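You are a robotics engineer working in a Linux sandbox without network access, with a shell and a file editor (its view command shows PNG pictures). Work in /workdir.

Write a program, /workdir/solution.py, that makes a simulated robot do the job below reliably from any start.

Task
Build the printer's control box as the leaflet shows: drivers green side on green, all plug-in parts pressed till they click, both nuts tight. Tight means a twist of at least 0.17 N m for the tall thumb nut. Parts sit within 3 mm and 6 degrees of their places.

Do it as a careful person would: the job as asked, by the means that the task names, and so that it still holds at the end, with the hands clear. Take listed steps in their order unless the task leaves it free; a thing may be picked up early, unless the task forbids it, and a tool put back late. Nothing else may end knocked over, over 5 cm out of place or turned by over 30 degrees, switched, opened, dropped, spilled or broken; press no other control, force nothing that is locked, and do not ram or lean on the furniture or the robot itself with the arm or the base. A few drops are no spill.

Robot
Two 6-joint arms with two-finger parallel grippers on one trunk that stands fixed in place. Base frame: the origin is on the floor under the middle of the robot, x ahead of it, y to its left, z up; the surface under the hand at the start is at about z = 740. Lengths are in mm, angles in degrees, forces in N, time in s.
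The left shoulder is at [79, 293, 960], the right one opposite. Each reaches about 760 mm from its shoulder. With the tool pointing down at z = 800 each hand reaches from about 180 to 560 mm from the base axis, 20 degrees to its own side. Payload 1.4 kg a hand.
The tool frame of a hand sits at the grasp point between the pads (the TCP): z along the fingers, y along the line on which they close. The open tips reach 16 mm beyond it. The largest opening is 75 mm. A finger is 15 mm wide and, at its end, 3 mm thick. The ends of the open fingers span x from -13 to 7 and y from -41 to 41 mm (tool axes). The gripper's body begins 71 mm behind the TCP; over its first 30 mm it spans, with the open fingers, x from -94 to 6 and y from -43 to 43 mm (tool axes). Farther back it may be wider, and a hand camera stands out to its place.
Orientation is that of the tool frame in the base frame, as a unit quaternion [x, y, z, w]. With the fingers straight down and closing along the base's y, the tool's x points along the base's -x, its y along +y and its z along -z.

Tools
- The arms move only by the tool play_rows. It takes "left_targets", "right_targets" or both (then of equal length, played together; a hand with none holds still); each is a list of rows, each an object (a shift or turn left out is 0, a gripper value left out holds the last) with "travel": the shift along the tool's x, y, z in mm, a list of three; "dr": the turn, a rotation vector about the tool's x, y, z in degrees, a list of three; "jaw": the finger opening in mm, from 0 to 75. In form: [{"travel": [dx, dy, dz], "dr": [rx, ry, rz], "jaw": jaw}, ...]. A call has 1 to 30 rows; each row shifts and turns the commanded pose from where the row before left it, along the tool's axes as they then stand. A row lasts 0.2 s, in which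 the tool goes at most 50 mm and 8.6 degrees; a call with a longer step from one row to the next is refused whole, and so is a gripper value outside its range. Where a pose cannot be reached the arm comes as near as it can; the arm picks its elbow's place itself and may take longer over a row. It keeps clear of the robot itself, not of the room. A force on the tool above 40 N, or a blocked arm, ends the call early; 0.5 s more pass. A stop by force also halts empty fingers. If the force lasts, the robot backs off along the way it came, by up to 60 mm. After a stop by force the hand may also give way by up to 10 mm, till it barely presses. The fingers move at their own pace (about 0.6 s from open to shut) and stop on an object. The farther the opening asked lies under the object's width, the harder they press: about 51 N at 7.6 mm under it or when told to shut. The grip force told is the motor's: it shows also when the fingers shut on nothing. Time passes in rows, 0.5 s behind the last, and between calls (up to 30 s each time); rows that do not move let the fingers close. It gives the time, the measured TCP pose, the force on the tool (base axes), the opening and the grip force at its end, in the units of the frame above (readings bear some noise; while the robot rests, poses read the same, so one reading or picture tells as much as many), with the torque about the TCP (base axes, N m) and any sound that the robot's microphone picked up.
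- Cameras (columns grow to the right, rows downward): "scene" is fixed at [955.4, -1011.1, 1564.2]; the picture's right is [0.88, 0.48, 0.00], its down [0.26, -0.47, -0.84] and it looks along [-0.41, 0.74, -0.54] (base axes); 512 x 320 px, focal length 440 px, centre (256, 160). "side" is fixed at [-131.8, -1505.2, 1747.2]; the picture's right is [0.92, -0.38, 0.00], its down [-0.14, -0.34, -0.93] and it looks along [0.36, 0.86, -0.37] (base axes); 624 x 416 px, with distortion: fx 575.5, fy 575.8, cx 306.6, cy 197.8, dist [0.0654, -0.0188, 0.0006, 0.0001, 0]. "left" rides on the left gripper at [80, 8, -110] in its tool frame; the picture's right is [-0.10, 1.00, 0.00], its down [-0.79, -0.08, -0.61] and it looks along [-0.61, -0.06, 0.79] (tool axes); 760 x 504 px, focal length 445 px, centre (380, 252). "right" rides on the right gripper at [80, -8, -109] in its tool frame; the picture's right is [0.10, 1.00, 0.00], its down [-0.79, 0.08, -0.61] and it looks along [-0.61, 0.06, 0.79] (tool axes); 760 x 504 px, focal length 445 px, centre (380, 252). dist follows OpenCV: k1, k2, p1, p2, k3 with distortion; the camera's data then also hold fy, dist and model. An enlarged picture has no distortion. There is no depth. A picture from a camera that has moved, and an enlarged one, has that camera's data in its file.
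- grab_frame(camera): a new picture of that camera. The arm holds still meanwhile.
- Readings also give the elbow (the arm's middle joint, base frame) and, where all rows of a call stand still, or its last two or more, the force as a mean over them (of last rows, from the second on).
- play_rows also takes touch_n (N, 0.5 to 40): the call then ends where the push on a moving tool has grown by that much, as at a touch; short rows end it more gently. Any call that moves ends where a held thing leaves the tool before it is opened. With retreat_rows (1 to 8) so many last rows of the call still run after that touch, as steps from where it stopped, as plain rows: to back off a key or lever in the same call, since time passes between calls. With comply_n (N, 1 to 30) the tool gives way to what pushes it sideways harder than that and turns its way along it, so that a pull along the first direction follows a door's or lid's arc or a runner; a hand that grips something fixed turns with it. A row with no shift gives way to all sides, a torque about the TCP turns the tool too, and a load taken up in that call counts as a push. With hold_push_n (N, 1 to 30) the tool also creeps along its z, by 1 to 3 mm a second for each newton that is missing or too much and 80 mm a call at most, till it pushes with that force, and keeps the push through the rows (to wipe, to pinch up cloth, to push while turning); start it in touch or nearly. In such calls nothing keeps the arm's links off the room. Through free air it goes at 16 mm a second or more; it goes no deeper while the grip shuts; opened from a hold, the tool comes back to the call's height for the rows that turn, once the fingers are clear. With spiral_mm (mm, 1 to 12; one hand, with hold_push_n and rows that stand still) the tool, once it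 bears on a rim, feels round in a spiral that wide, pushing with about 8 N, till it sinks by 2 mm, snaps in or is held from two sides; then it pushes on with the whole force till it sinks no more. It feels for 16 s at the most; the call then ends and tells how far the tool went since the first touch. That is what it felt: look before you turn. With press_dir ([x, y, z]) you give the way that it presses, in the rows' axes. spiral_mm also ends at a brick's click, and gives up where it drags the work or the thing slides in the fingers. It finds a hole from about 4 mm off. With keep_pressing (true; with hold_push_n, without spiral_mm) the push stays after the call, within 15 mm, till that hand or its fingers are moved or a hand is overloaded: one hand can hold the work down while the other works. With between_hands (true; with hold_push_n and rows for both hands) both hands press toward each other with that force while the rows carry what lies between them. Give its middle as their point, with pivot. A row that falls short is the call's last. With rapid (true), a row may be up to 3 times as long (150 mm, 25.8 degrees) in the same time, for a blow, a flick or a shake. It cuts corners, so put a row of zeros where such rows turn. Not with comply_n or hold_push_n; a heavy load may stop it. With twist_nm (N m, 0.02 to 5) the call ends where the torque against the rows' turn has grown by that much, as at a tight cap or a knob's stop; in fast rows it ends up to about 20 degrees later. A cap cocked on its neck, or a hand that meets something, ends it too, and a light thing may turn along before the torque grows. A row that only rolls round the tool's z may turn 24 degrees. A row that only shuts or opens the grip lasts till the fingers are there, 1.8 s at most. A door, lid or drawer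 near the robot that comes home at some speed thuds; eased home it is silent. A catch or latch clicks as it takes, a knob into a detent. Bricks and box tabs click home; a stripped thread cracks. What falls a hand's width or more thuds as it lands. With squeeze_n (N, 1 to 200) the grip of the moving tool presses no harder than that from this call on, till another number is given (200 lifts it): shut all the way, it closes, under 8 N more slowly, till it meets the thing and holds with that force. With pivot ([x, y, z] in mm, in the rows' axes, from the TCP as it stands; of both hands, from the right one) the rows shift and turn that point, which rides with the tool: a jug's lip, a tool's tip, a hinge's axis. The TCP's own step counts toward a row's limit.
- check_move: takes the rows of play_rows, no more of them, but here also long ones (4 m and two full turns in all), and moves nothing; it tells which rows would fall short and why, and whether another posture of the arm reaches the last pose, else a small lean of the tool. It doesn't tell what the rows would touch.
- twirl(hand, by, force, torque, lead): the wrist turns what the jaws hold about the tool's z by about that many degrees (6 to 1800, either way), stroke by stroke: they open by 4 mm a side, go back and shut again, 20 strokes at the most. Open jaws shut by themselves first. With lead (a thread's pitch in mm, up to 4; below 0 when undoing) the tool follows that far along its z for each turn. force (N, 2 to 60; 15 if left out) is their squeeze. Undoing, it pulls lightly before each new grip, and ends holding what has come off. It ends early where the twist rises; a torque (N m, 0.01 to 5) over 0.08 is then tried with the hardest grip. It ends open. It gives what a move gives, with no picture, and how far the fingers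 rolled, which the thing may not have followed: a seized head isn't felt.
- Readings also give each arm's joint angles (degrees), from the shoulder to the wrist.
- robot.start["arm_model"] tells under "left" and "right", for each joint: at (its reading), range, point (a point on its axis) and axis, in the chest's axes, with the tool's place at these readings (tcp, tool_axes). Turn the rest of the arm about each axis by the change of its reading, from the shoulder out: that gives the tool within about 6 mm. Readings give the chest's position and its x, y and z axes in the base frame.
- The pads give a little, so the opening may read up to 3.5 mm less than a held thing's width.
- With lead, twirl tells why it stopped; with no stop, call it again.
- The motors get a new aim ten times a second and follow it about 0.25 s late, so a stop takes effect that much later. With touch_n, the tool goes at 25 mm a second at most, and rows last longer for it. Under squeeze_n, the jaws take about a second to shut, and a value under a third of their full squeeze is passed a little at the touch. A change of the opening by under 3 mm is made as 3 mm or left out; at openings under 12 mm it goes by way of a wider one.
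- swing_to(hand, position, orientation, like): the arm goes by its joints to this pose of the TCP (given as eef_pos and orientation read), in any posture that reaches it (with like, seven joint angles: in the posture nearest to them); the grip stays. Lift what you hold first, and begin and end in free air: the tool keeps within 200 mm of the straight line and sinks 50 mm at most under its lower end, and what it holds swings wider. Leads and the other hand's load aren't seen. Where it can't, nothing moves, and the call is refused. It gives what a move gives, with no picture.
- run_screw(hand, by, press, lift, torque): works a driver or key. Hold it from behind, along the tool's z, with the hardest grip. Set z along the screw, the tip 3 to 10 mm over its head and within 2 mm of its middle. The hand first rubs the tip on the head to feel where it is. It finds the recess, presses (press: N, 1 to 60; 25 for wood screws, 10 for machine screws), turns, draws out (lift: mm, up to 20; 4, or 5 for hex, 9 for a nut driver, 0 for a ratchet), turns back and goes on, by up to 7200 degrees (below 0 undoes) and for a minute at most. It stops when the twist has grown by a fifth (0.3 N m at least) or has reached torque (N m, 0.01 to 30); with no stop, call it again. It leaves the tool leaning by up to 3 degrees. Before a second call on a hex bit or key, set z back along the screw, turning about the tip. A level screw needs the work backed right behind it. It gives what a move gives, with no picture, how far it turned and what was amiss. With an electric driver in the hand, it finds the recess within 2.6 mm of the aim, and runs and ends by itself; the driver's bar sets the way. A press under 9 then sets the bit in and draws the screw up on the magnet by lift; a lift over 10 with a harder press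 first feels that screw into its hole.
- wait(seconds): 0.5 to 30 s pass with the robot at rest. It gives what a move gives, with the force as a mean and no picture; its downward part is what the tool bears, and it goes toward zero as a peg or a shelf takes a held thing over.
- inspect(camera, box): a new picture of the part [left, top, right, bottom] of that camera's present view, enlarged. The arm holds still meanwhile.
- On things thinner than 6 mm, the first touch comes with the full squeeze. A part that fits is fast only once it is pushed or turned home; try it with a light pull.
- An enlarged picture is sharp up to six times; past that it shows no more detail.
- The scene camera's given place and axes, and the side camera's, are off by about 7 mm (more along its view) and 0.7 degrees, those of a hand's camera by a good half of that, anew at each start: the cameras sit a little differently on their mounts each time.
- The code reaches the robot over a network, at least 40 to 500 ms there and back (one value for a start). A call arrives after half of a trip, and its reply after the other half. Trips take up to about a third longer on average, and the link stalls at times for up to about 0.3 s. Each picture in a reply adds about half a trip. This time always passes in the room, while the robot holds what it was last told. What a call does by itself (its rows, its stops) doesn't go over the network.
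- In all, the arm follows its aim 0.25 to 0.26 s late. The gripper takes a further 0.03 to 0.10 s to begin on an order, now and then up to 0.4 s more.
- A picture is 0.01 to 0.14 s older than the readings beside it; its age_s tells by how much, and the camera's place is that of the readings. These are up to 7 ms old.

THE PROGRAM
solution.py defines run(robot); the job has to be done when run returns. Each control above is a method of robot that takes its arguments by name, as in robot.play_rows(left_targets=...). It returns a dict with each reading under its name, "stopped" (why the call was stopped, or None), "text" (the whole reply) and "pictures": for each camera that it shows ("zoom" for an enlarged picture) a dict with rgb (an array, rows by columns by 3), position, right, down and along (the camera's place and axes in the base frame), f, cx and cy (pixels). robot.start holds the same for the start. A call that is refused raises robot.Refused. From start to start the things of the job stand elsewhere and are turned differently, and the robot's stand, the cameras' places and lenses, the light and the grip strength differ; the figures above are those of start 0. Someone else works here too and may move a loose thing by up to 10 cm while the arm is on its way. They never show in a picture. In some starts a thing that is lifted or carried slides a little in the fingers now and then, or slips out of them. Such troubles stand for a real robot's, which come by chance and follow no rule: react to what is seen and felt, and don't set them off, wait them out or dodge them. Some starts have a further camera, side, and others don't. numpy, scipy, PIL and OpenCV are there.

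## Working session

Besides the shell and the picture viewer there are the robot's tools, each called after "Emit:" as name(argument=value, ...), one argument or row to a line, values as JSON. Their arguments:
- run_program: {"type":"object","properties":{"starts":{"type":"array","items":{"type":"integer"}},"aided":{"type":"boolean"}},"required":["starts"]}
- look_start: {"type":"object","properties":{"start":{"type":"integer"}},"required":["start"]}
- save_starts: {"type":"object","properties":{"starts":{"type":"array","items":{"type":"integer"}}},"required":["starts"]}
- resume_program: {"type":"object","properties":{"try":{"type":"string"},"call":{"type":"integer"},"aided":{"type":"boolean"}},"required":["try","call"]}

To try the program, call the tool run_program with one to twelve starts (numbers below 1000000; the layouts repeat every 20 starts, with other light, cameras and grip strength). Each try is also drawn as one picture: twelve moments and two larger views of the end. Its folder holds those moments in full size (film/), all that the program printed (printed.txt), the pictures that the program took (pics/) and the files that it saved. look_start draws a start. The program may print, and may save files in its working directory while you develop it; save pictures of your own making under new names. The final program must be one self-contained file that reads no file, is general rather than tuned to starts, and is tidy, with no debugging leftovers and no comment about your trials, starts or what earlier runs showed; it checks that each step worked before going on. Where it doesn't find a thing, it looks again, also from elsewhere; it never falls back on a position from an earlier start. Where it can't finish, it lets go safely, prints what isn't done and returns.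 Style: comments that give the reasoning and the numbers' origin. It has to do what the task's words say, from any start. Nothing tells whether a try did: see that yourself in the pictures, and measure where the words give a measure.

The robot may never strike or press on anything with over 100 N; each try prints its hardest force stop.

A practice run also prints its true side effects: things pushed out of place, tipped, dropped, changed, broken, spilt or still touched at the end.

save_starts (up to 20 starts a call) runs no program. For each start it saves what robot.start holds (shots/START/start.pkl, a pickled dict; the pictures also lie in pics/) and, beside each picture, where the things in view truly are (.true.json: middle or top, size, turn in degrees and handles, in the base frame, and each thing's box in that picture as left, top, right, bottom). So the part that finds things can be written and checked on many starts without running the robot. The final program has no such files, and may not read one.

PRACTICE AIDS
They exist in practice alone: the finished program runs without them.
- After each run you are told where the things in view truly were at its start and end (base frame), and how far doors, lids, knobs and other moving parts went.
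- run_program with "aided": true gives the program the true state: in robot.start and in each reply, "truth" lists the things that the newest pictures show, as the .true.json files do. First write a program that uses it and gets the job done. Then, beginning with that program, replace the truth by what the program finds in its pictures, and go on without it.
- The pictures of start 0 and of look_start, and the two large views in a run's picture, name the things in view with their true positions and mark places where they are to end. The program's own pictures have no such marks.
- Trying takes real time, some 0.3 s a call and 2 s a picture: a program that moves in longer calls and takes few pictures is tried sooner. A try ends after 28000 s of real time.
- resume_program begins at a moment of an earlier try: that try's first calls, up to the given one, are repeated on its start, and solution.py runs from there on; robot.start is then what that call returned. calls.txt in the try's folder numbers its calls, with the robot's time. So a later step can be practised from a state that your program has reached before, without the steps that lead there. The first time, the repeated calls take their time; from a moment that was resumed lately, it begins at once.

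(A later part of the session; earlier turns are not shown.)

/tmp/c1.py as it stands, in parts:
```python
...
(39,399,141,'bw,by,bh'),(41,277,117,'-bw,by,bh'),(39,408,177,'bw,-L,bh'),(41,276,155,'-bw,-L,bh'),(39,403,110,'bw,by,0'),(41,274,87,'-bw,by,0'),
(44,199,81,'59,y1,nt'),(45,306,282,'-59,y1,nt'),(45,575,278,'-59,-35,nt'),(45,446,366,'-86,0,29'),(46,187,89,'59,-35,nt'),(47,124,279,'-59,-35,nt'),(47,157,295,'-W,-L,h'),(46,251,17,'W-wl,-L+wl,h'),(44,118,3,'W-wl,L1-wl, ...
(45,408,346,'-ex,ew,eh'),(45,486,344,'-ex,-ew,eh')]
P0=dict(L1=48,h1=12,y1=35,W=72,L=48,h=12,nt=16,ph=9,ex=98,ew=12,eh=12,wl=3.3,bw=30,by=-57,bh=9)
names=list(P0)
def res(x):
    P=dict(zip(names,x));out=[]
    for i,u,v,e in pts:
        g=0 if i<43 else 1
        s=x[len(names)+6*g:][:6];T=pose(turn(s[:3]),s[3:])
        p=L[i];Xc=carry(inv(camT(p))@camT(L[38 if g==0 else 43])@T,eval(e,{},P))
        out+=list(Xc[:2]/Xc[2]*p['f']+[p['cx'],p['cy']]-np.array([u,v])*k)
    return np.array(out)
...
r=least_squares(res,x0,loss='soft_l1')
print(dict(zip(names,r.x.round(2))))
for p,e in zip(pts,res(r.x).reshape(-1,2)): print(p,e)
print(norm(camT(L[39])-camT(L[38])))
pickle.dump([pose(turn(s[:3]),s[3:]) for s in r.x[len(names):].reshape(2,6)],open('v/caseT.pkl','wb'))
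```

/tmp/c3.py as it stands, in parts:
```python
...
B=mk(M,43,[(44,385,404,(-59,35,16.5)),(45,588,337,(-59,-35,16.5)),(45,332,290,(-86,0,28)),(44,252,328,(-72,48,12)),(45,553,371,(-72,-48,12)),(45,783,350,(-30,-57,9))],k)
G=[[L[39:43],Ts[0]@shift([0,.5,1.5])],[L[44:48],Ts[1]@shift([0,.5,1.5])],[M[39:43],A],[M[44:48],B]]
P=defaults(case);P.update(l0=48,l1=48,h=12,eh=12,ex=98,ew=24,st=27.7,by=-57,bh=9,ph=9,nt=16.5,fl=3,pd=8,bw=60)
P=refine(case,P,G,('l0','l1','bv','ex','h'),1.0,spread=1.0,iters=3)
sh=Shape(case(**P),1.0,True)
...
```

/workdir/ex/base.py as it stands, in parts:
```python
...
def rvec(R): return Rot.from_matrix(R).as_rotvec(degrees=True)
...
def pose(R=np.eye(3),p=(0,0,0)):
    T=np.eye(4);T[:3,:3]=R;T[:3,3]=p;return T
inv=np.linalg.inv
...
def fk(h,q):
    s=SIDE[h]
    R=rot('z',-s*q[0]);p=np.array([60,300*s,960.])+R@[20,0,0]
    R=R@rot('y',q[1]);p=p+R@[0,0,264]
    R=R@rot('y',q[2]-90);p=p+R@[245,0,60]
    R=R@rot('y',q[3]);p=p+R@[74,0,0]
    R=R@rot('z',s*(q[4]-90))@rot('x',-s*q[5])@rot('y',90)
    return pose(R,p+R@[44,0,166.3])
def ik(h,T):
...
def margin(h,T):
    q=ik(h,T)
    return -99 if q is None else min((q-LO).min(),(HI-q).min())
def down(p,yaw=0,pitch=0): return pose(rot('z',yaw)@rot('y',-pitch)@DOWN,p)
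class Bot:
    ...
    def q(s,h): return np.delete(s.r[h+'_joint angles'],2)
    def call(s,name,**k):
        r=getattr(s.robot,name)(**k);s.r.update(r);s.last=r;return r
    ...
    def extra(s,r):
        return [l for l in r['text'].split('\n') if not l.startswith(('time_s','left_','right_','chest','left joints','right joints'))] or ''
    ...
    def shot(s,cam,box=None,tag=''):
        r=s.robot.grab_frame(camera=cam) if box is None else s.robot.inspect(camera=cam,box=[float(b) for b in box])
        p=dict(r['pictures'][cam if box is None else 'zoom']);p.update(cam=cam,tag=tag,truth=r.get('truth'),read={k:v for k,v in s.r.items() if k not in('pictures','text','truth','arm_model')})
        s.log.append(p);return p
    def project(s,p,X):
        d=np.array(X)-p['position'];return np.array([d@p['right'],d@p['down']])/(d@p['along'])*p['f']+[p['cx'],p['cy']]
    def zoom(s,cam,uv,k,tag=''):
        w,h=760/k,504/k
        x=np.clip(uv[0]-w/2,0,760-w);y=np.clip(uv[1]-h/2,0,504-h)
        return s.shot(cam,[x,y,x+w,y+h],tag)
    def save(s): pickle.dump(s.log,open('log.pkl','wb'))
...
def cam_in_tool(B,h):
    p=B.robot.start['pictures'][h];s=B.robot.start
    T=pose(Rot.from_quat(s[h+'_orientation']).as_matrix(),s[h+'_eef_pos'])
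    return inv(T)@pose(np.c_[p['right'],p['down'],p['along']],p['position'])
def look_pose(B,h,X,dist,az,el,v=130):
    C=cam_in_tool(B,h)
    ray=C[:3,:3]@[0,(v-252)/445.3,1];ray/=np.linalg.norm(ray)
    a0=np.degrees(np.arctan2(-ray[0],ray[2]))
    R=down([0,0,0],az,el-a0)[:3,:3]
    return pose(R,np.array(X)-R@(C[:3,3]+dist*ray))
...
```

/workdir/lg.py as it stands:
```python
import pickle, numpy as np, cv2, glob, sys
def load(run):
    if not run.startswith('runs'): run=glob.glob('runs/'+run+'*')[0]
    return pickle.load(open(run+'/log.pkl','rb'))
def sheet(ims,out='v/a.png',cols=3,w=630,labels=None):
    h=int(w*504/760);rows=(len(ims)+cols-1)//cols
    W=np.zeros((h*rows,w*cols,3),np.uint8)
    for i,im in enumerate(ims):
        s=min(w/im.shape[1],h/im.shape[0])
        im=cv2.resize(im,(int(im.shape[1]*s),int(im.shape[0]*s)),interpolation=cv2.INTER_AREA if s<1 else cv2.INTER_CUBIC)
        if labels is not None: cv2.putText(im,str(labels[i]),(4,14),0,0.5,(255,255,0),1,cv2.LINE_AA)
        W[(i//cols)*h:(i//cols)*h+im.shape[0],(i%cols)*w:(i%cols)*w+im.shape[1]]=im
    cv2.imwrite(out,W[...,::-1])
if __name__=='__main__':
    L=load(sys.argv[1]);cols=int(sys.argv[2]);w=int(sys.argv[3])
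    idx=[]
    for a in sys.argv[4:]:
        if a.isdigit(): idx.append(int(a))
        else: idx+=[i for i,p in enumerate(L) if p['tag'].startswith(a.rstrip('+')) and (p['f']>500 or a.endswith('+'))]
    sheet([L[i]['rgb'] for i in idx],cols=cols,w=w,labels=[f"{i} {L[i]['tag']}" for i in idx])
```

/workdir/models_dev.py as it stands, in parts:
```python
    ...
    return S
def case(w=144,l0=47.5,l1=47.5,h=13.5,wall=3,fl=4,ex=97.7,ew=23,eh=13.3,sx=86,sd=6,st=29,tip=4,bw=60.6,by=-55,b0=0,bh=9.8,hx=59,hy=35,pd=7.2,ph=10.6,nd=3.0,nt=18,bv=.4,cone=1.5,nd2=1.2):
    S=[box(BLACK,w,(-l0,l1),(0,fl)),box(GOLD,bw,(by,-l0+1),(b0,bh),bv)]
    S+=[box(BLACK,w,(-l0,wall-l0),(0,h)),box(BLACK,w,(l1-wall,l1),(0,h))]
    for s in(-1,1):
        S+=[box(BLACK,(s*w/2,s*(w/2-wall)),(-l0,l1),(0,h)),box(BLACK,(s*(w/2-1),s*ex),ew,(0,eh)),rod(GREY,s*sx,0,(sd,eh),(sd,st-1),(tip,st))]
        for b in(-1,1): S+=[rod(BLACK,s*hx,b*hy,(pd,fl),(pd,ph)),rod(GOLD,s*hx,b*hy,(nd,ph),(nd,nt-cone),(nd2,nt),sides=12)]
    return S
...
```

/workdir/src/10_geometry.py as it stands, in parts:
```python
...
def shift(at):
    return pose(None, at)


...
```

View /workdir/v/a.png

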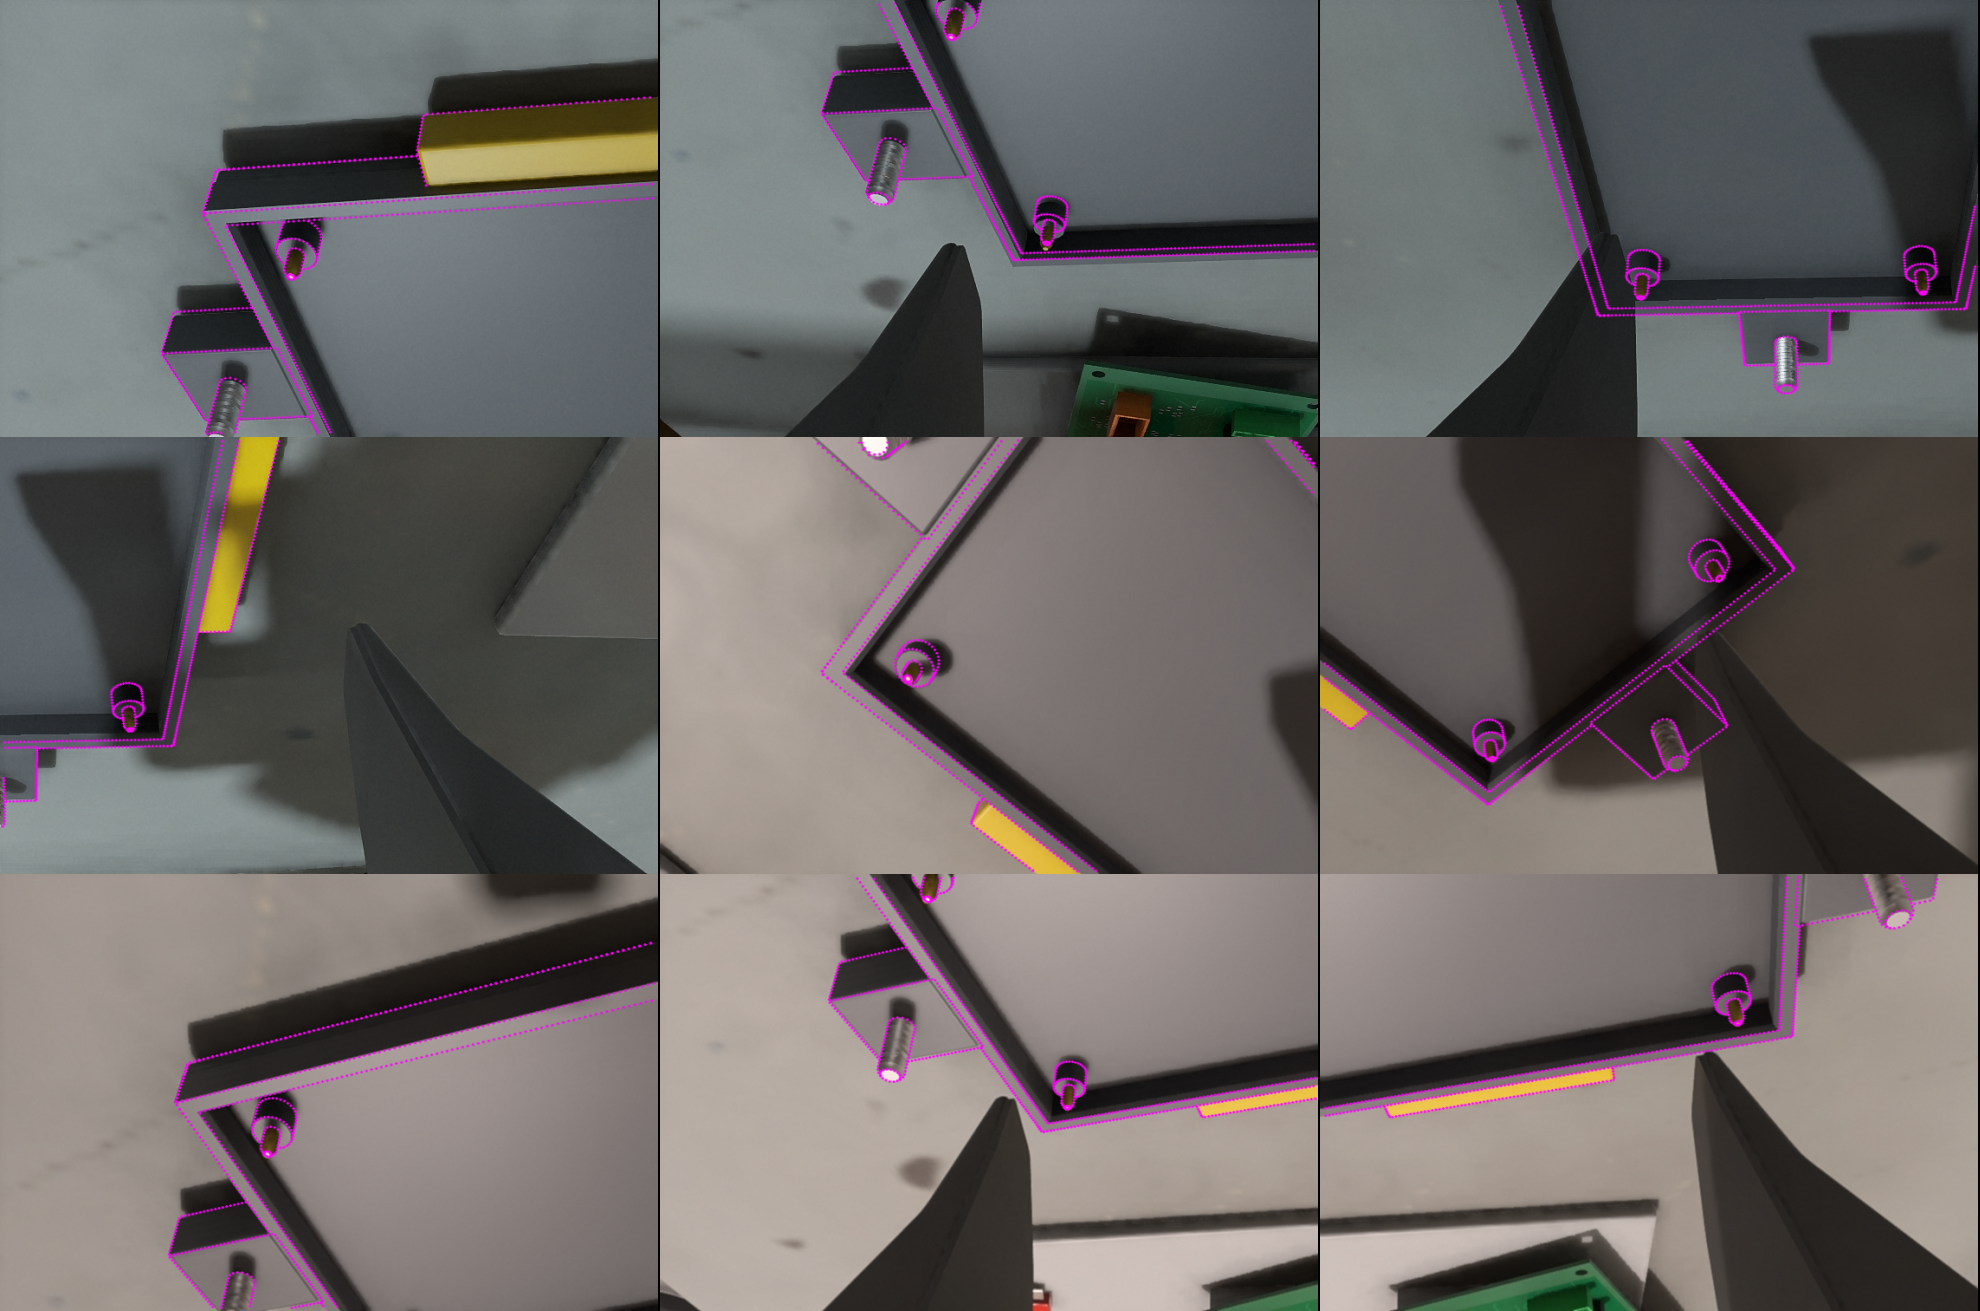

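```bash
cd /workdir && python - <<'E'
s=open('/tmp/c1.py').read()
s=s.replace("P0=dict(L1=48,h1=12,y1=35,","P0=dict(fs=1,y1=35,k1=0,")
s=s.replace("L1","L").replace("h1","h").replace("-35,","-y1,").replace("(47,157,295,'-W,-L,h'),","").replace("(45,446,366,'-86,0,29'),","")
s=s.replace("out+=list(Xc[:2]/Xc[2]*p['f']","xy=Xc[:2]/Xc[2];out+=list(xy*(1+P['k1']*(xy@xy))*P['fs']*p['f']")
s=s.replace("caseT.pkl","caseT2.pkl").replace(".round(2)",".round(3)")
open('/tmp/c4.py','w').write(s)
E
python /tmp/c4.py; python -c "
from lg import *
L=load('005_start3')
for i in (38,39,40,41,42): print({k:v for k,v in L[i].items() if k not in ('rgb','truth','read')})
"; cat start0/pics/000_left.json
```

```text
{'fs': np.float64(1.006), 'y1': np.float64(35.147), 'k1': np.float64(0.039), 'W': np.float64(71.564), 'L': np.float64(47.849), 'h': np.float64(13.951), 'nt': np.float64(17.863), 'ph': np.float64(10.577), 'ex': np.float64(97.173), 'ew': np.float64(11.483), 'eh': np.float64(13.468), 'wl': np.float64(3.02), 'bw': np.float64(30.249), 'by': np.float64(-55.007), 'bh': np.float64(9.718)}
(39, 196, 201, 'W,-L,h') [0.68 0.63]
(39, 279, 263, '59,-y1,nt') [-0.81  0.13]
(39, 285, 238, '59,-y1,ph') [-0.52 -0.11]
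(39, 156, 335, 'ex,-ew,eh') [0.03 1.49]
(40, 209, 190, '86,0,29') [-0.38  0.53]
(40, 155, 108, 'ex,-ew,eh') [ 1.24 -1.17]
(40, 198, 171, 'ex,ew,eh') [-0.37  0.43]
(40, 341, 253, 'W,L,h') [-2.36 -0.  ]
(40, 369, 237, '59,y1,nt') [ 0.23 -0.41]
(40, 278, 34, '59,-y1,nt') [ 0.39 -0.12]
(41, 515, 151, '-W,-L,h') [-0.33  0.52]
(41, 431, 229, '-59,-y1,nt') [-2.28  0.01]
(41, 538, 389, '-86,0,29') [-0.12  1.85]
(41, 597, 293, '-ex,-ew,eh') [0.61 0.08]
(41, 492, 168, '-W+wl,-L+wl,h') [ 0.36 -0.77]
(39, 217, 213, 'W-wl,-L+wl,h') [0.97 0.47]
(42, 415, 238, '-W,L,h') [ 0.26 -0.28]
(42, 563, 139, '-ex,ew,eh') [-0.95 -0.21]
(42, 538, 161, '-86,0,29') [-0.12  0.4 ]
(42, 597, 64, '-ex,-ew,eh') [ 0.61 -0.17]
(39, 399, 141, 'bw,by,bh') [-0.27  1.32]
(41, 277, 117, '-bw,by,bh') [0.45 2.1 ]
(39, 408, 177, 'bw,-L,bh') [-0.49 -2.67]
(41, 276, 155, '-bw,-L,bh') [-1.27 -1.77]
(39, 403, 110, 'bw,by,0') [ 1.88 -1.49]
(41, 274, 87, '-bw,by,0') [ 0.6  -2.82]
(44, 199, 81, '59,y1,nt') [-1.58  0.11]
(45, 306, 282, '-59,y1,nt') [1.08 1.79]
(45, 575, 278, '-59,-y1,nt') [1.71 0.04]
(46, 187, 89, '59,-y1,nt') [-1.67  0.2 ]
(47, 124, 279, '-59,-y1,nt') [-0.22 -1.2 ]
(46, 251, 17, 'W-wl,-L+wl,h') [0.78 0.24]
(44, 118, 3, 'W-wl,L-wl,h') [ 0.92 -0.63]
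(45, 408, 346, '-ex,ew,eh') [-0.31 -0.06]
(45, 486, 344, '-ex,-ew,eh') [-0.75 -0.07]
0.1000000951048772
{'position': array([511.3, 198.2, 907.6]), 'right': array([ 0.995 , -0.0901,  0.0417]), 'down': array([-0.081 , -0.4939,  0.8657]), 'along': array([-0.0573, -0.8648, -0.4987]), 'f': 445.3, 'cx': 380.0, 'cy': 252.0, 'age_s': 0.074, 'cam': 'left', 'tag': 'case'}
{'position': array([511.3, 198.2, 907.5]), 'right': array([ 0.995 , -0.0901,  0.0417]), 'down': array([-0.081 , -0.494 ,  0.8657]), 'along': array([-0.0574, -0.8648, -0.4988]), 'f': 1157.4, 'cx': 653.2, 'cy': 655.0, 'age_s': 0.078, 'cam': 'left', 'tag': 'case'}
{'position': array([511.3, 198.2, 907.5]), 'right': array([ 0.995 , -0.0901,  0.0417]), 'down': array([-0.081 , -0.494 ,  0.8657]), 'along': array([-0.0574, -0.8648, -0.4988]), 'f': 1157.4, 'cx': 653.2, 'cy': 378.5, 'age_s': 0.092, 'cam': 'left', 'tag': 'case'}
{'position': array([511.3, 198.2, 907.5]), 'right': array([ 0.995 , -0.0901,  0.0417]), 'down': array([-0.081 , -0.494 ,  0.8657]), 'along': array([-0.0574, -0.8648, -0.4988]), 'f': 1157.4, 'cx': 107.3, 'cy': 655.0, 'age_s': 0.096, 'cam': 'left', 'tag': 'case'}
{'position': array([511.3, 198.2, 907.5]), 'right': array([ 0.995 , -0.0901,  0.0417]), 'down': array([-0.081 , -0.494 ,  0.8657]), 'along': array([-0.0574, -0.8648, -0.4988]), 'f': 1157.4, 'cx': 107.3, 'cy': 378.5, 'age_s': 0.073, 'cam': 'left', 'tag': 'case'}
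{"position": [272.5, 182.8, 1066.4], "right": [0.1022, 0.9947, -0.0028], "down": [0.7904, -0.0795, 0.6074], "along": [0.604, -0.0642, -0.7944], "f": 445.3, "cx": 380.0, "cy": 252.0, "age_s": 0.026}
```

```bash
cd /workdir && python - <<'E'
s=open('models_dev.py').read()
s=s.replace("cone=1.5,nd2=1.2):","cone=1.5,nd2=1.2,z0=2):").replace("(0,fl)),box(GOLD","(z0,fl)),box(GOLD").replace("(0,h)),box(BLACK,w,(l1-wall,l1),(0,h))]","(z0,h)),box(BLACK,w,(l1-wall,l1),(z0,h))]").replace("(-l0,l1),(0,h)),box(BLACK,(s*(w/2-1),s*ex),ew,(0,eh))","(-l0,l1),(z0,h)),box(BLACK,(s*(w/2-1),s*ex),ew,(z0,eh))")
open('models_dev.py','w').write(s)
s=open('/tmp/c3.py').read()
s=s.replace("caseT.pkl","caseT2.pkl").replace("@shift([0,.5,1.5])","").replace("16.5","17.9").replace(",28)",",29)").replace(",12))",",14))")
s=s.replace("P.update(l0=48,l1=48,h=12,eh=12,ex=98,ew=24,st=27.7,by=-57,bh=9,ph=9,nt=17.9,fl=3,pd=8,bw=60)","P.update(l0=48,l1=48,h=14,eh=13.8,ex=97.4,ew=23.6,st=29,by=-56,bh=10.5,b0=1,ph=10.8,nt=17.9,fl=5,pd=8,bw=60,z0=2,nd=3.15)")
s=s.replace("('l0','l1','bv','ex','h'),1.0,spread=1.0","('hx','bv','st'),1.0,spread=.4")
open('/tmp/c3.py','w').write(s)
E
python /tmp/c3.py
```

```text
quality [0.4  0.44 0.41 0.36]
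w=144.12, l0=48.14, l1=48.00, h=13.93, wall=3.14, fl=6.10, ex=97.67, ew=23.67, eh=13.79, sx=86.04, sd=5.93, tip=4.14, bw=59.52, by=-56.57, b0=1.74?, bh=11.74, hy=35.04, pd=7.94, ph=11.84, nd=3.14, nt=18.07, cone=1.43?, nd2=1.47, z0=2.20
```

View /workdir/v/a.png

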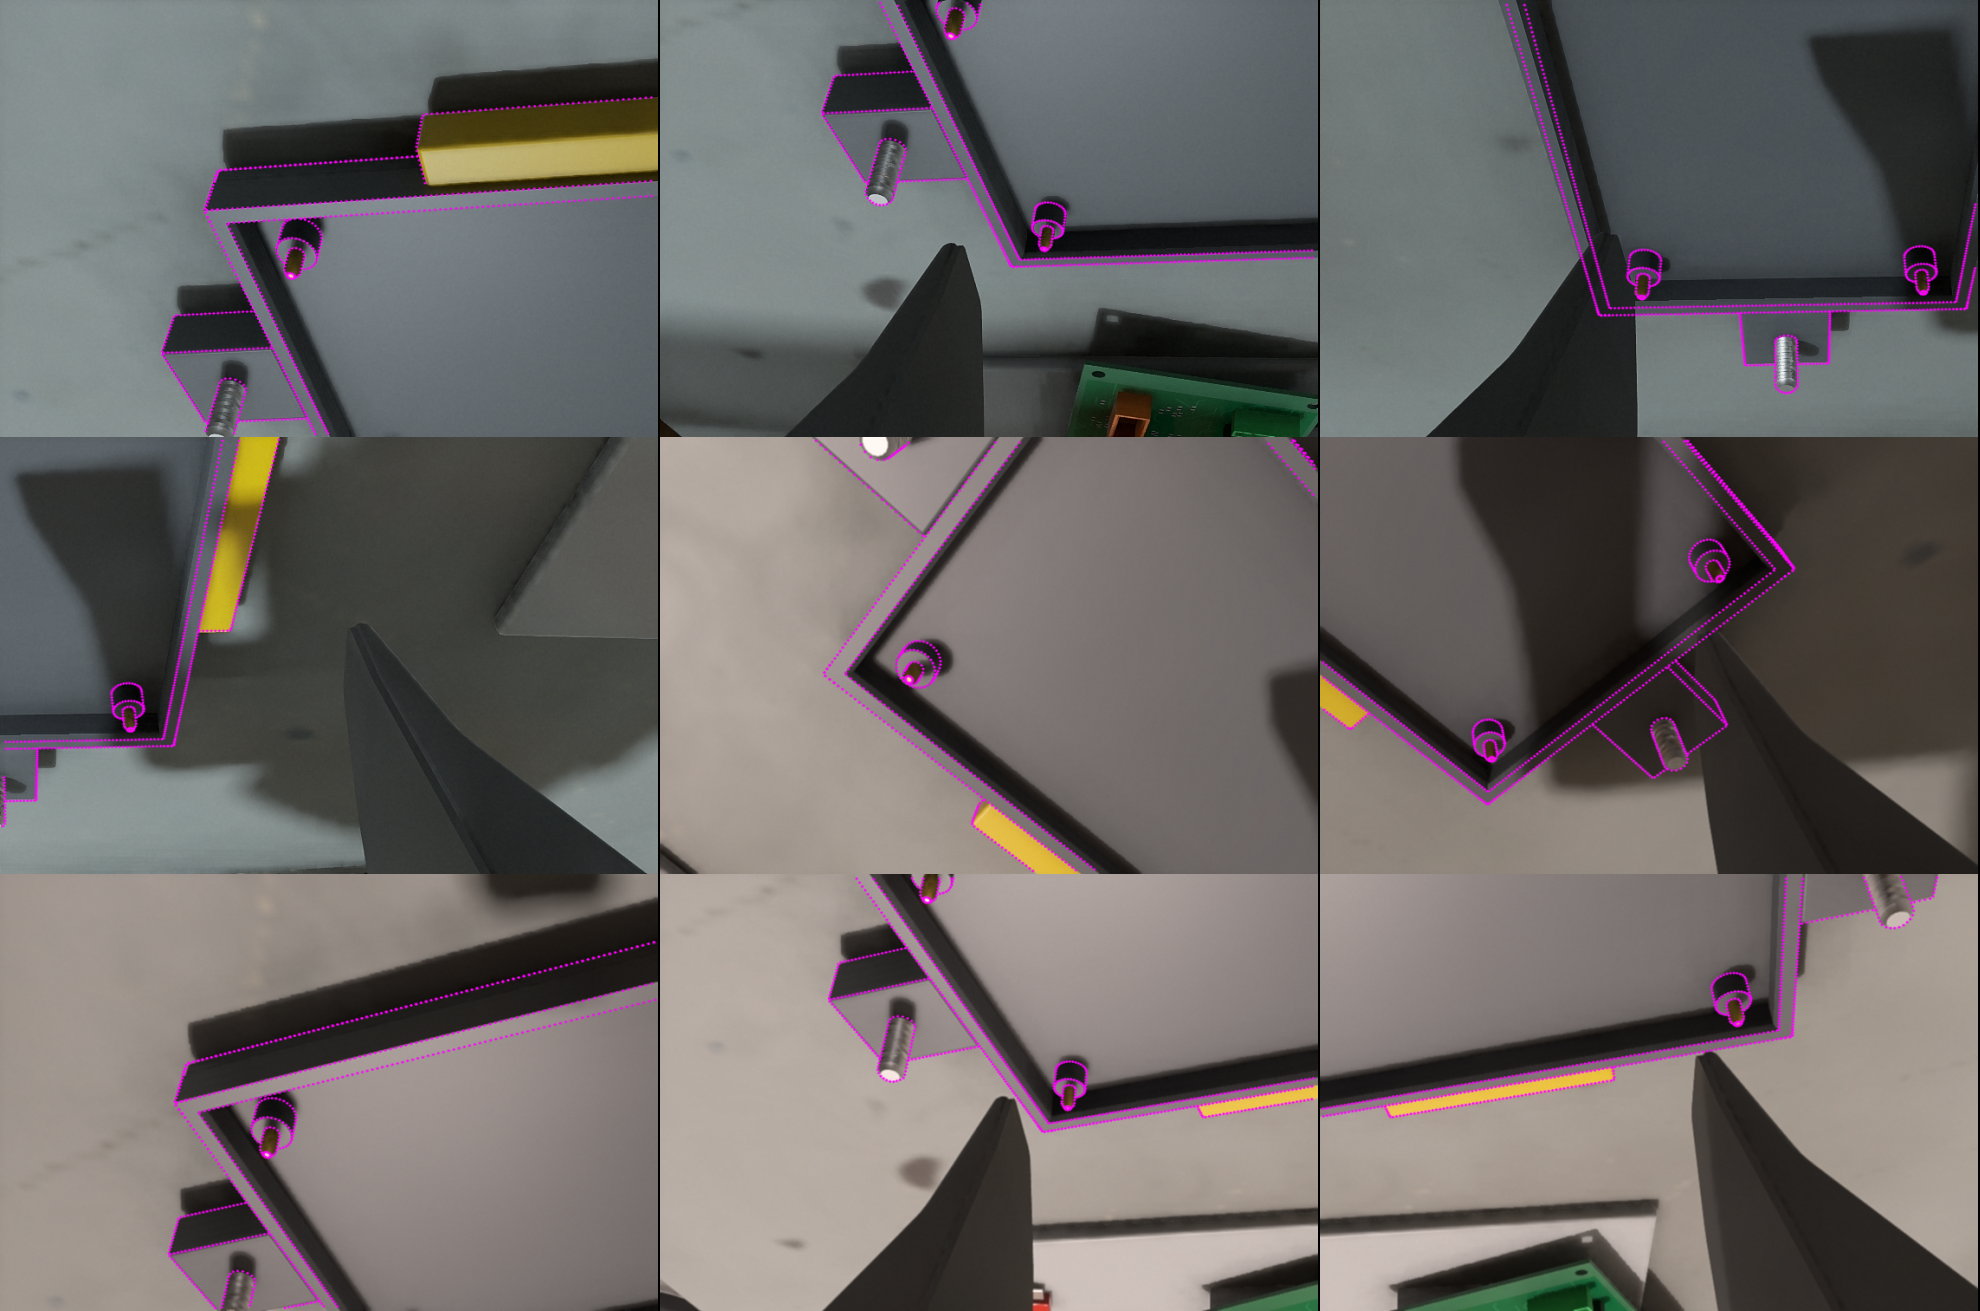

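```bash
cd /workdir && df -h . | tail -1; ls runs/006_start19 runs/006_start19/pics | head -40; du -sh runs/*; head -20 runs/006_start19/calls.txt; cat runs/006_start19/pics/$(ls runs/006_start19/pics | grep json | sed -n 8p); python - <<'E'
from lg import *
L=load('006')
sheet([L[i]['rgb'] for i in (0,1,5,17,18,21,23,24,19)],cols=3,w=660)
E
```

```text
/dev/vda        252G  2.0G   80G   3% /
runs/006_start19:
calls.txt
film
film.png
log.pkl
pics
printed.txt
solution.py

runs/006_start19/pics:
000_left.json
000_left.png
000_right.json
000_right.png
000_scene.json
000_scene.png
000_side.json
000_side.png
002_left.json
002_left.png
003_zoom.json
003_zoom.png
005_left.json
005_left.png
007_zoom.json
007_zoom.png
009_left.json
009_left.png
010_zoom.json
010_zoom.png
013_left.json
013_left.png
014_zoom.json
014_zoom.png
016_right.json
016_right.png
017_zoom.json
017_zoom.png
020_right.json
020_right.png
9.2M	runs/002_start0
18M	runs/003_start0
6.2M	runs/004_start0
117M	runs/005_start19
120M	runs/005_start3
49M	runs/006_start19
1 1.7 s play_rows
2 2.1 s grab_frame
3 2.5 s inspect
4 4.8 s play_rows
5 5.1 s grab_frame
6 5.6 s inspect
7 7.8 s play_rows
8 8.1 s grab_frame
9 8.7 s inspect
10 10.9 s play_rows
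11 11.2 s grab_frame
12 11.7 s inspect
13 13.7 s play_rows
14 14.0 s grab_frame
15 14.5 s inspect
16 16.8 s play_rows
17 17.1 s grab_frame
18 17.6 s inspect
19 19.8 s play_rows
20 20.1 s grab_frame
{"position": [202.6, 185.7, 1117.0], "right": [0.102, 0.9948, 0.0026], "down": [0.7831, -0.0819, 0.6165], "along": [0.6135, -0.0609, -0.7873], "f": 1113.2, "cx": 380.0, "cy": 294.5, "age_s": 0.092}
```

View /workdir/v/a.png

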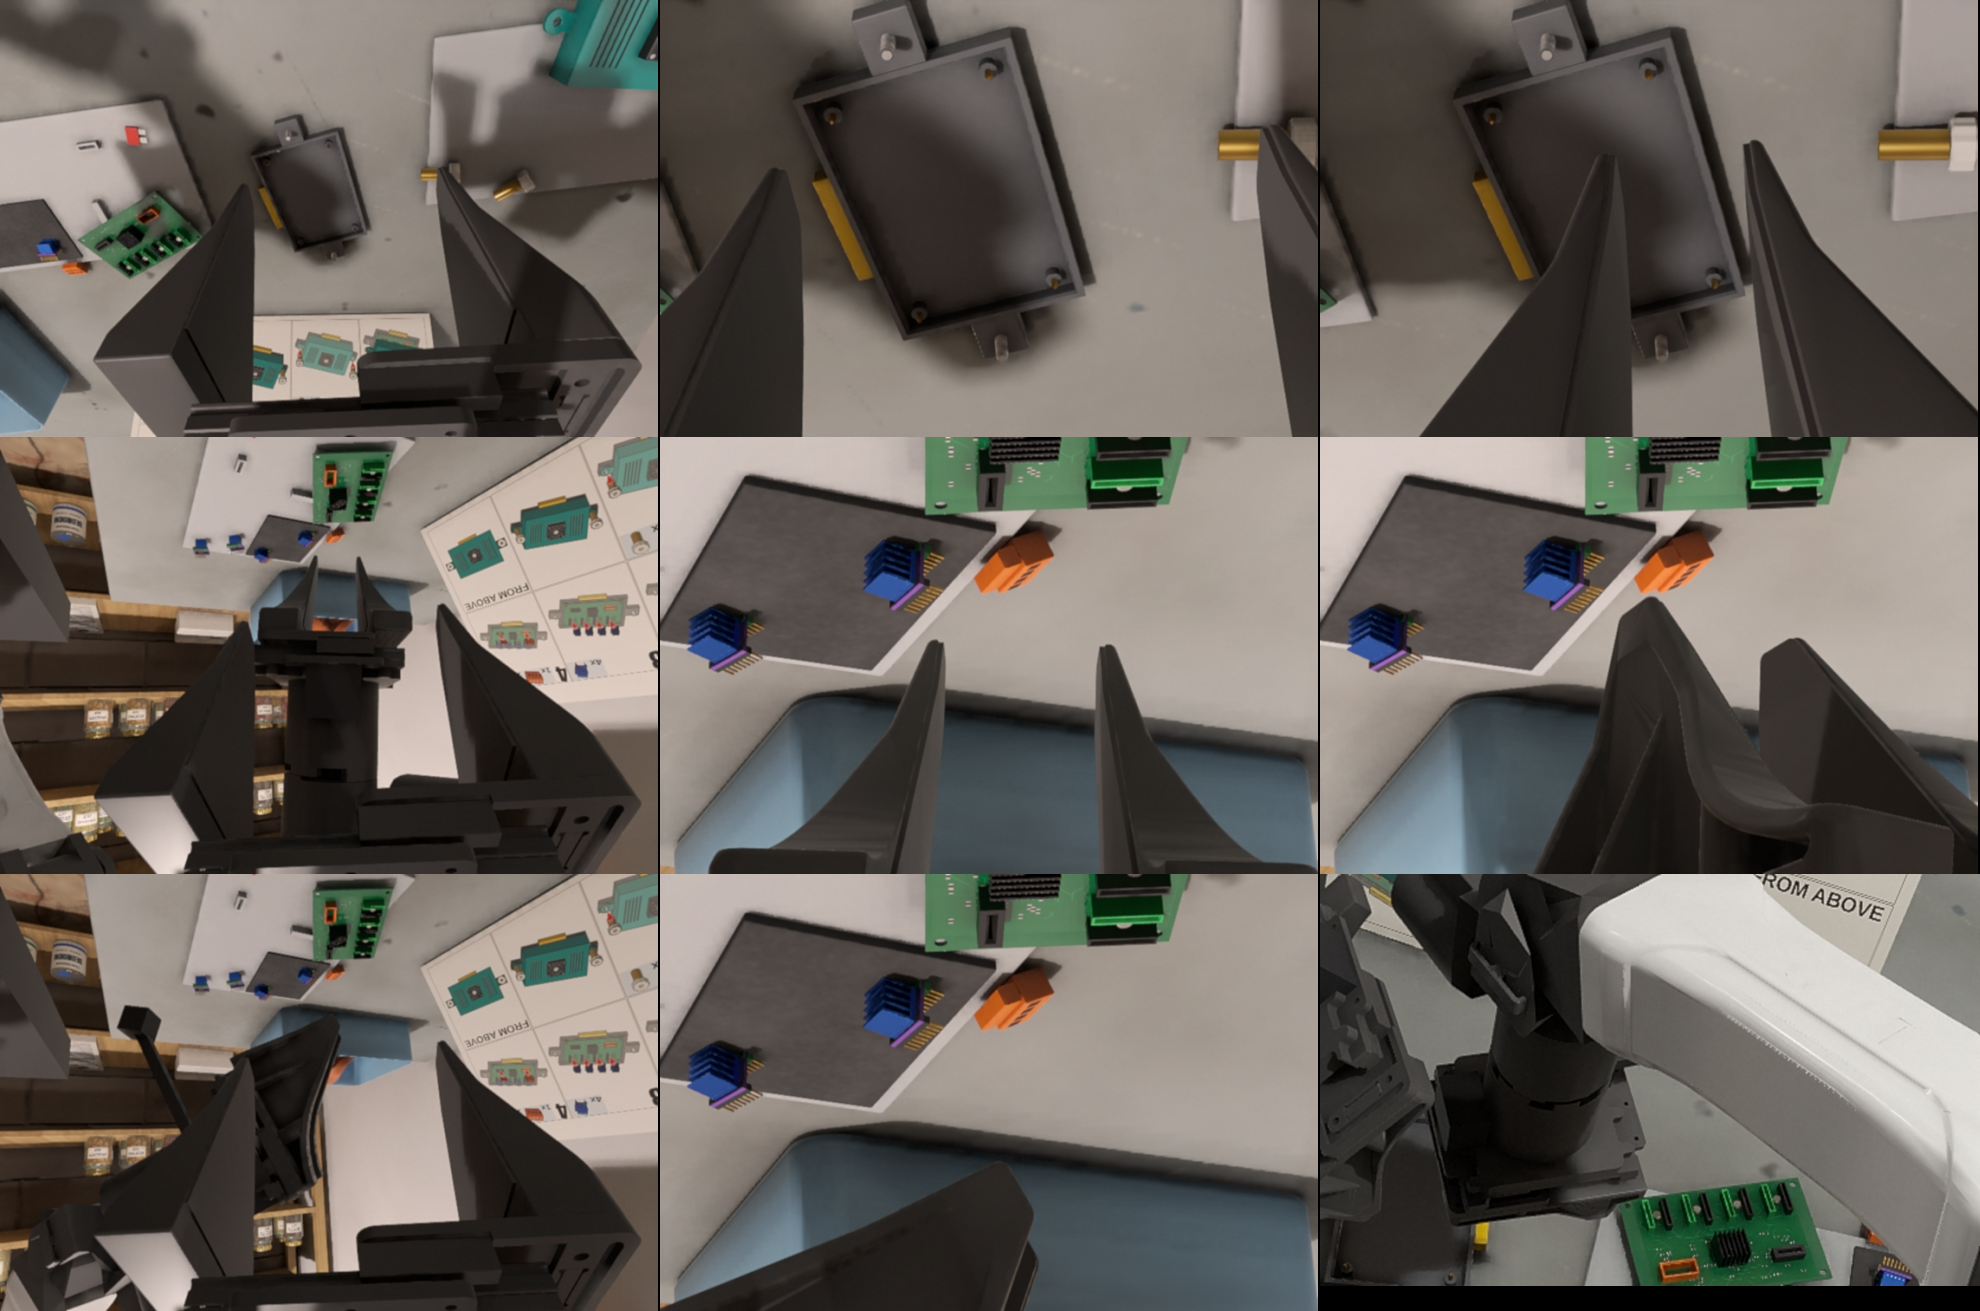

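```bash
cd /workdir && cat > ex/t4.py <<'E'
def side(p,z,x):
    z=np.array(z,float)/np.linalg.norm(z);x=np.array(x,float);x-=z*(x@z);x/=np.linalg.norm(x)
    return pose(np.c_[x,np.cross(z,x),z],p)
def jgo(B,h,T,jaw=None,**k):
    q0=B.q(h);q1=ik(h,T);T0=B.T(h);n=int(max(np.abs(q1-q0).sum()/8,np.linalg.norm(T[:3,3]-T0[:3,3])/40)+1)
    P=[T0]+[pose(fk(h,q0+(q1-q0)*i/n)[:3,:3],T0[:3,3]+(T[:3,3]-T0[:3,3])*i/n) for i in range(1,n+1)]
    rows=[{'travel':list((inv(a)@b)[:3,3]),'dr':list(rvec((inv(a)@b)[:3,:3]))} for a,b in zip(P,P[1:])]
    if jaw is not None: rows[0]['jaw']=jaw
    for i in range(0,n,30): r=B.call('play_rows',**{h+'_targets':rows[i:i+30]},**k)
    E=B.T(h);print(h,'err',E[:3,3]-T[:3,3],rvec(E[:3,:3]@T[:3,:3].T),r['stopped'],r['time_s'],'F',r[h+'_contact_force'],'q',q1,B.extra(r))
def run(robot):
    B=Bot(robot)
    X=np.array([300,10,860.])
    jgo(B,'left',down([330,250,1000],0,0))
    for k,(z,x,w) in enumerate((([0,1,0],[-1,0,0],0),([0,1,0],[0,0,-1],75),([0,1,0],[0,0,-1],10),([0,1,0],[1,0,0],0))):
        T=side(X,z,x)
        if k==1: T[2,3]+=10
        print('margin',margin('right',T))
        jgo(B,'right',T,jaw=w)
        if k==0:
            TL=look_pose(B,'left',X+[0,-25,0],260,-90,0,100);print('ml',margin('left',TL),TL);jgo(B,'left',TL)
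        p=B.shot('left',tag='f%d'%k);uv=B.project(p,T[:3,3]+[0,-25,0]);B.zoom('left',uv,2.5,'f%d'%k)
    # proximity
    jgo(B,'left',down([330,250,1000],0,0),jaw=30)
    X=np.array([330,0,900.])
    for name,TR,TL in (('perp',side(X+[0,-8,0],[.0,1,-1],[0,-1,-1]),side(X+[0,8,0],[0,-1,-1],[-1,0,0])),('opp',side(X+[0,-8,0],[0,1,0],[0,0,-1]),side(X+[0,8,0],[0,-1,0],[-1,0,0]))):
        print(name,margin('right',TR),margin('left',TL))
        jgo(B,'right',TR,jaw=20)
        back=TL@pose(p=[0,0,-70]);jgo(B,'left',back,jaw=40)
        B.shot('left',tag=name);B.shot('right',tag=name)
        r=robot.check_move(left_targets=[{'travel':[0,0,10]}]*9);print(r['text'])
        for i in range(4):
            r=B.call('play_rows',left_targets=[{'travel':[0,0,5]}]*(8 if i==0 else 2),touch_n=6);print(B.T('left')[:3,3],r['stopped'],r['left_contact_force'],B.extra(r))
        B.shot('left',tag=name);B.shot('right',tag=name)
        s=robot.start['pictures']['scene'];uv=B.project(s,X);B.shot('scene',[uv[0]-96,uv[1]-70,uv[0]+96,uv[1]+50],name)
        B.call('play_rows',left_targets=[{'travel':[0,0,-30]}]*4)
    B.save()
E
cat ex/base.py ex/t4.py > solution.py; python - <<'E'
exec(open('/workdir/solution.py').read())
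X=np.array([330,0,900.])
for name,TR,TL in (('perp',side(X+[0,-8,0],[.0,1,-1],[0,-1,-1]),side(X+[0,8,0],[0,-1,-1],[-1,0,0])),('opp',side(X+[0,-8,0],[0,1,0],[0,0,-1]),side(X+[0,8,0],[0,-1,0],[-1,0,0]))):
    print(ik('right',TR),ik('left',TL),ik('left',TL@pose(p=[0,0,-120])))
for x in ([-1,0,0],[0,0,-1],[1,0,0]): print(ik('right',side([300,10,860.],[0,1,0],x)))
E
```

```text
[ 37.28  11.46 117.34  20.    55.76 -42.89] [ 29.05  19.4  114.03  20.67  51.82  38.15] [ 15.92   8.53 106.03  50.1   47.16  21.97]
[ 24.96  30.81 147.17 -87.98  24.96   0.  ] [ 21.82  45.27 135.51 -90.78  21.82  90.  ] [  1.04  44.09 141.38 -95.47   1.04  90.  ]
[  26.84   54.82  137.01 -101.83   26.84   90.  ]
[  30.91   42.04  149.69 -101.73   30.91    0.  ]
[  36.25   57.69  153.15 -120.84   36.25  -90.  ]
```

```bash
cd /workdir && sed -i 's/X=np.array(\[300,10,860.\])/X=np.array([320,30,980.])/; s/X=np.array(\[330,0,900.\])/X=np.array([340,0,980.])/; s/down(\[330,250,1000\],0,0)/down([330,280,1080],0,0)/g; s/,260,-90,0,100)/,250,-90,20,100)/' ex/t4.py && cat ex/base.py ex/t4.py > solution.py; python - <<'E'
exec(open('/workdir/solution.py').read())
X=np.array([340,0,980.])
for name,TR,TL in (('perp',side(X+[0,-8,0],[.0,1,-1],[0,-1,-1]),side(X+[0,8,0],[0,-1,-1],[-1,0,0])),('opp',side(X+[0,-8,0],[0,1,0],[0,0,-1]),side(X+[0,8,0],[0,-1,0],[-1,0,0]))):
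    print(ik('right',TR),ik('left',TL),ik('left',TL@pose(p=[0,0,-120])))
for x in ([-1,0,0],[0,0,-1],[1,0,0]): print(ik('right',side([320,30,980.],[0,1,0],x)))
class R: start=pickle.load(open('/workdir/shots/19/start.pkl','rb'))
B=Bot(R)
for el in (0,10,20,30):
  for az in(-90,0):
    T=look_pose(B,'left',[320,5,980],250,az,el,100);print(el,az,ik('left',T),T[:3,3])
print(ik('left',down([330,280,1080])))
E
```

```text
[ 36.28   8.51 101.79  39.09  55.25 -43.93] [ 28.29  15.17 100.1   39.37  51.49  37.28] [15.45 10.3  85.67 69.11 47.04 21.35]
[ 24.18  11.49 142.8  -64.29  24.18   0.  ] [ 21.2   27.28 134.79 -72.07  21.2   90.  ] [  1.01  24.18 140.68 -74.86   1.01  90.  ]
[ 28.3   26.98 135.36 -72.34  28.3   90.  ]
[ 32.2   11.54 142.73 -64.27  32.2    0.  ]
[ 37.16  17.25 153.47 -80.72  37.16 -90.  ]
0 -90 None [ 320.87  -36.19 1101.47]
0 0 None [ 361.19    5.87 1101.47]
10 -90 None [ 320.87  -14.47 1106.78]
10 0 None [ 339.47    5.87 1106.78]
20 -90 None [ 320.87    7.84 1108.23]
20 0 None [ 317.16    5.87 1108.23]
30 -90 None [ 320.87   30.06 1105.79]
30 0 None [ 294.94    5.87 1105.79]
[  3.64  14.26  65.04 100.7   90.     3.64]
```

```bash
cd /workdir && python - <<'E'
s=open('/workdir/ex/t4.py').read()
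a=s.index("    X=np.array([320,30");b=s.index("    # proximity")
s=s[:a]+'''    for k,(TR,TL,w) in enumerate(plans(B)):
        jgo(B,'left',down([300,300,980],0,0));jgo(B,'right',TR,jaw=w);jgo(B,'left',TL)
        p=B.shot('left',tag='f%d'%k);uv=B.project(p,(TR@[-15,0,-25,1])[:3]);B.zoom('left',uv,2.5,'f%d'%k)
'''+s[b:]
s=s.replace("down([330,280,1080],0,0)","down([300,300,980],0,0)")
s+='''
def plans(B):
    rng=np.random.default_rng(0);out=[]
    for axis,w in (([0,1,0],0),([0,-1,0],0),([1,0,0],30),([-1,0,0],30)):
        best=(-99,)
        for i in range(6000):
            X=rng.uniform([280,-60,820],[420,100,920]);TL=look_pose(B,'left',X,270,rng.uniform(-120,0),rng.uniform(20,55),100)
            C=TL@cam_in_tool(B,'left');d=X-C[:3,3];d/=np.linalg.norm(d)
            z=rng.normal(size=3);z-=d*(z@d)
            x=d*axis[0] if axis[0] else np.cross(d*axis[1],z)
            TR=side(X,z,x)@pose(p=[15,0,25])
            if TR[2,2]>0 or TR[1,2]<0: continue
            m=min(margin('left',TL),margin('right',TR),(TR@[80,0,-110,1])[2]-800,(TR@[-94,0,-71,1])[2]-800)
            if m>best[0]: best=(m,TR,TL)
        print(axis,best[0])
        if best[0]>3: out.append((best[1],best[2],w))
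    return out
'''
open('/workdir/ex/t4.py','w').write(s)
E
cat ex/base.py ex/t4.py > solution.py; python - <<'E'
exec(open('/workdir/solution.py').read())
class R: start=pickle.load(open('/workdir/shots/19/start.pkl','rb'))
for a,b,w in plans(Bot(R)): print(a[:3],b[:3])
E
```

```text
[0, 1, 0] 21.493901113354013
[0, -1, 0] 53.63162699582349
[1, 0, 0] 47.713173456982986
[-1, 0, 0] 40.71173604602406
[[  0.29  -0.2    0.94 330.66]
 [ -0.69  -0.72   0.05 -38.82]
 [  0.67  -0.66  -0.35 872.9 ]] [[  0.2    0.97  -0.11 322.26]
 [  0.85  -0.23  -0.48  46.54]
 [ -0.5    0.    -0.87 996.06]]
[[ -0.92  -0.37   0.1  339.54]
 [ -0.21   0.71   0.68  -6.64]
 [ -0.32   0.6   -0.73 818.5 ]] [[ -0.42   0.86   0.28 307.63]
 [  0.71   0.51  -0.49  56.6 ]
 [ -0.56   0.    -0.83 959.62]]
[[  0.36  -0.93  -0.01 339.93]
 [ -0.72  -0.29   0.63  55.5 ]
 [ -0.6   -0.22  -0.77 810.39]] [[ -0.4    0.87   0.28 293.03]
 [  0.72   0.48  -0.5  129.  ]
 [ -0.57   0.    -0.82 956.05]]
[[ -0.55   0.77  -0.32 333.05]
 [  0.5    0.62   0.6   17.76]
 [  0.66   0.17  -0.73 861.  ]] [[ -0.67   0.64   0.38 290.06]
 [  0.55   0.77  -0.31  46.18]
 [ -0.49   0.    -0.87 994.01]]
```

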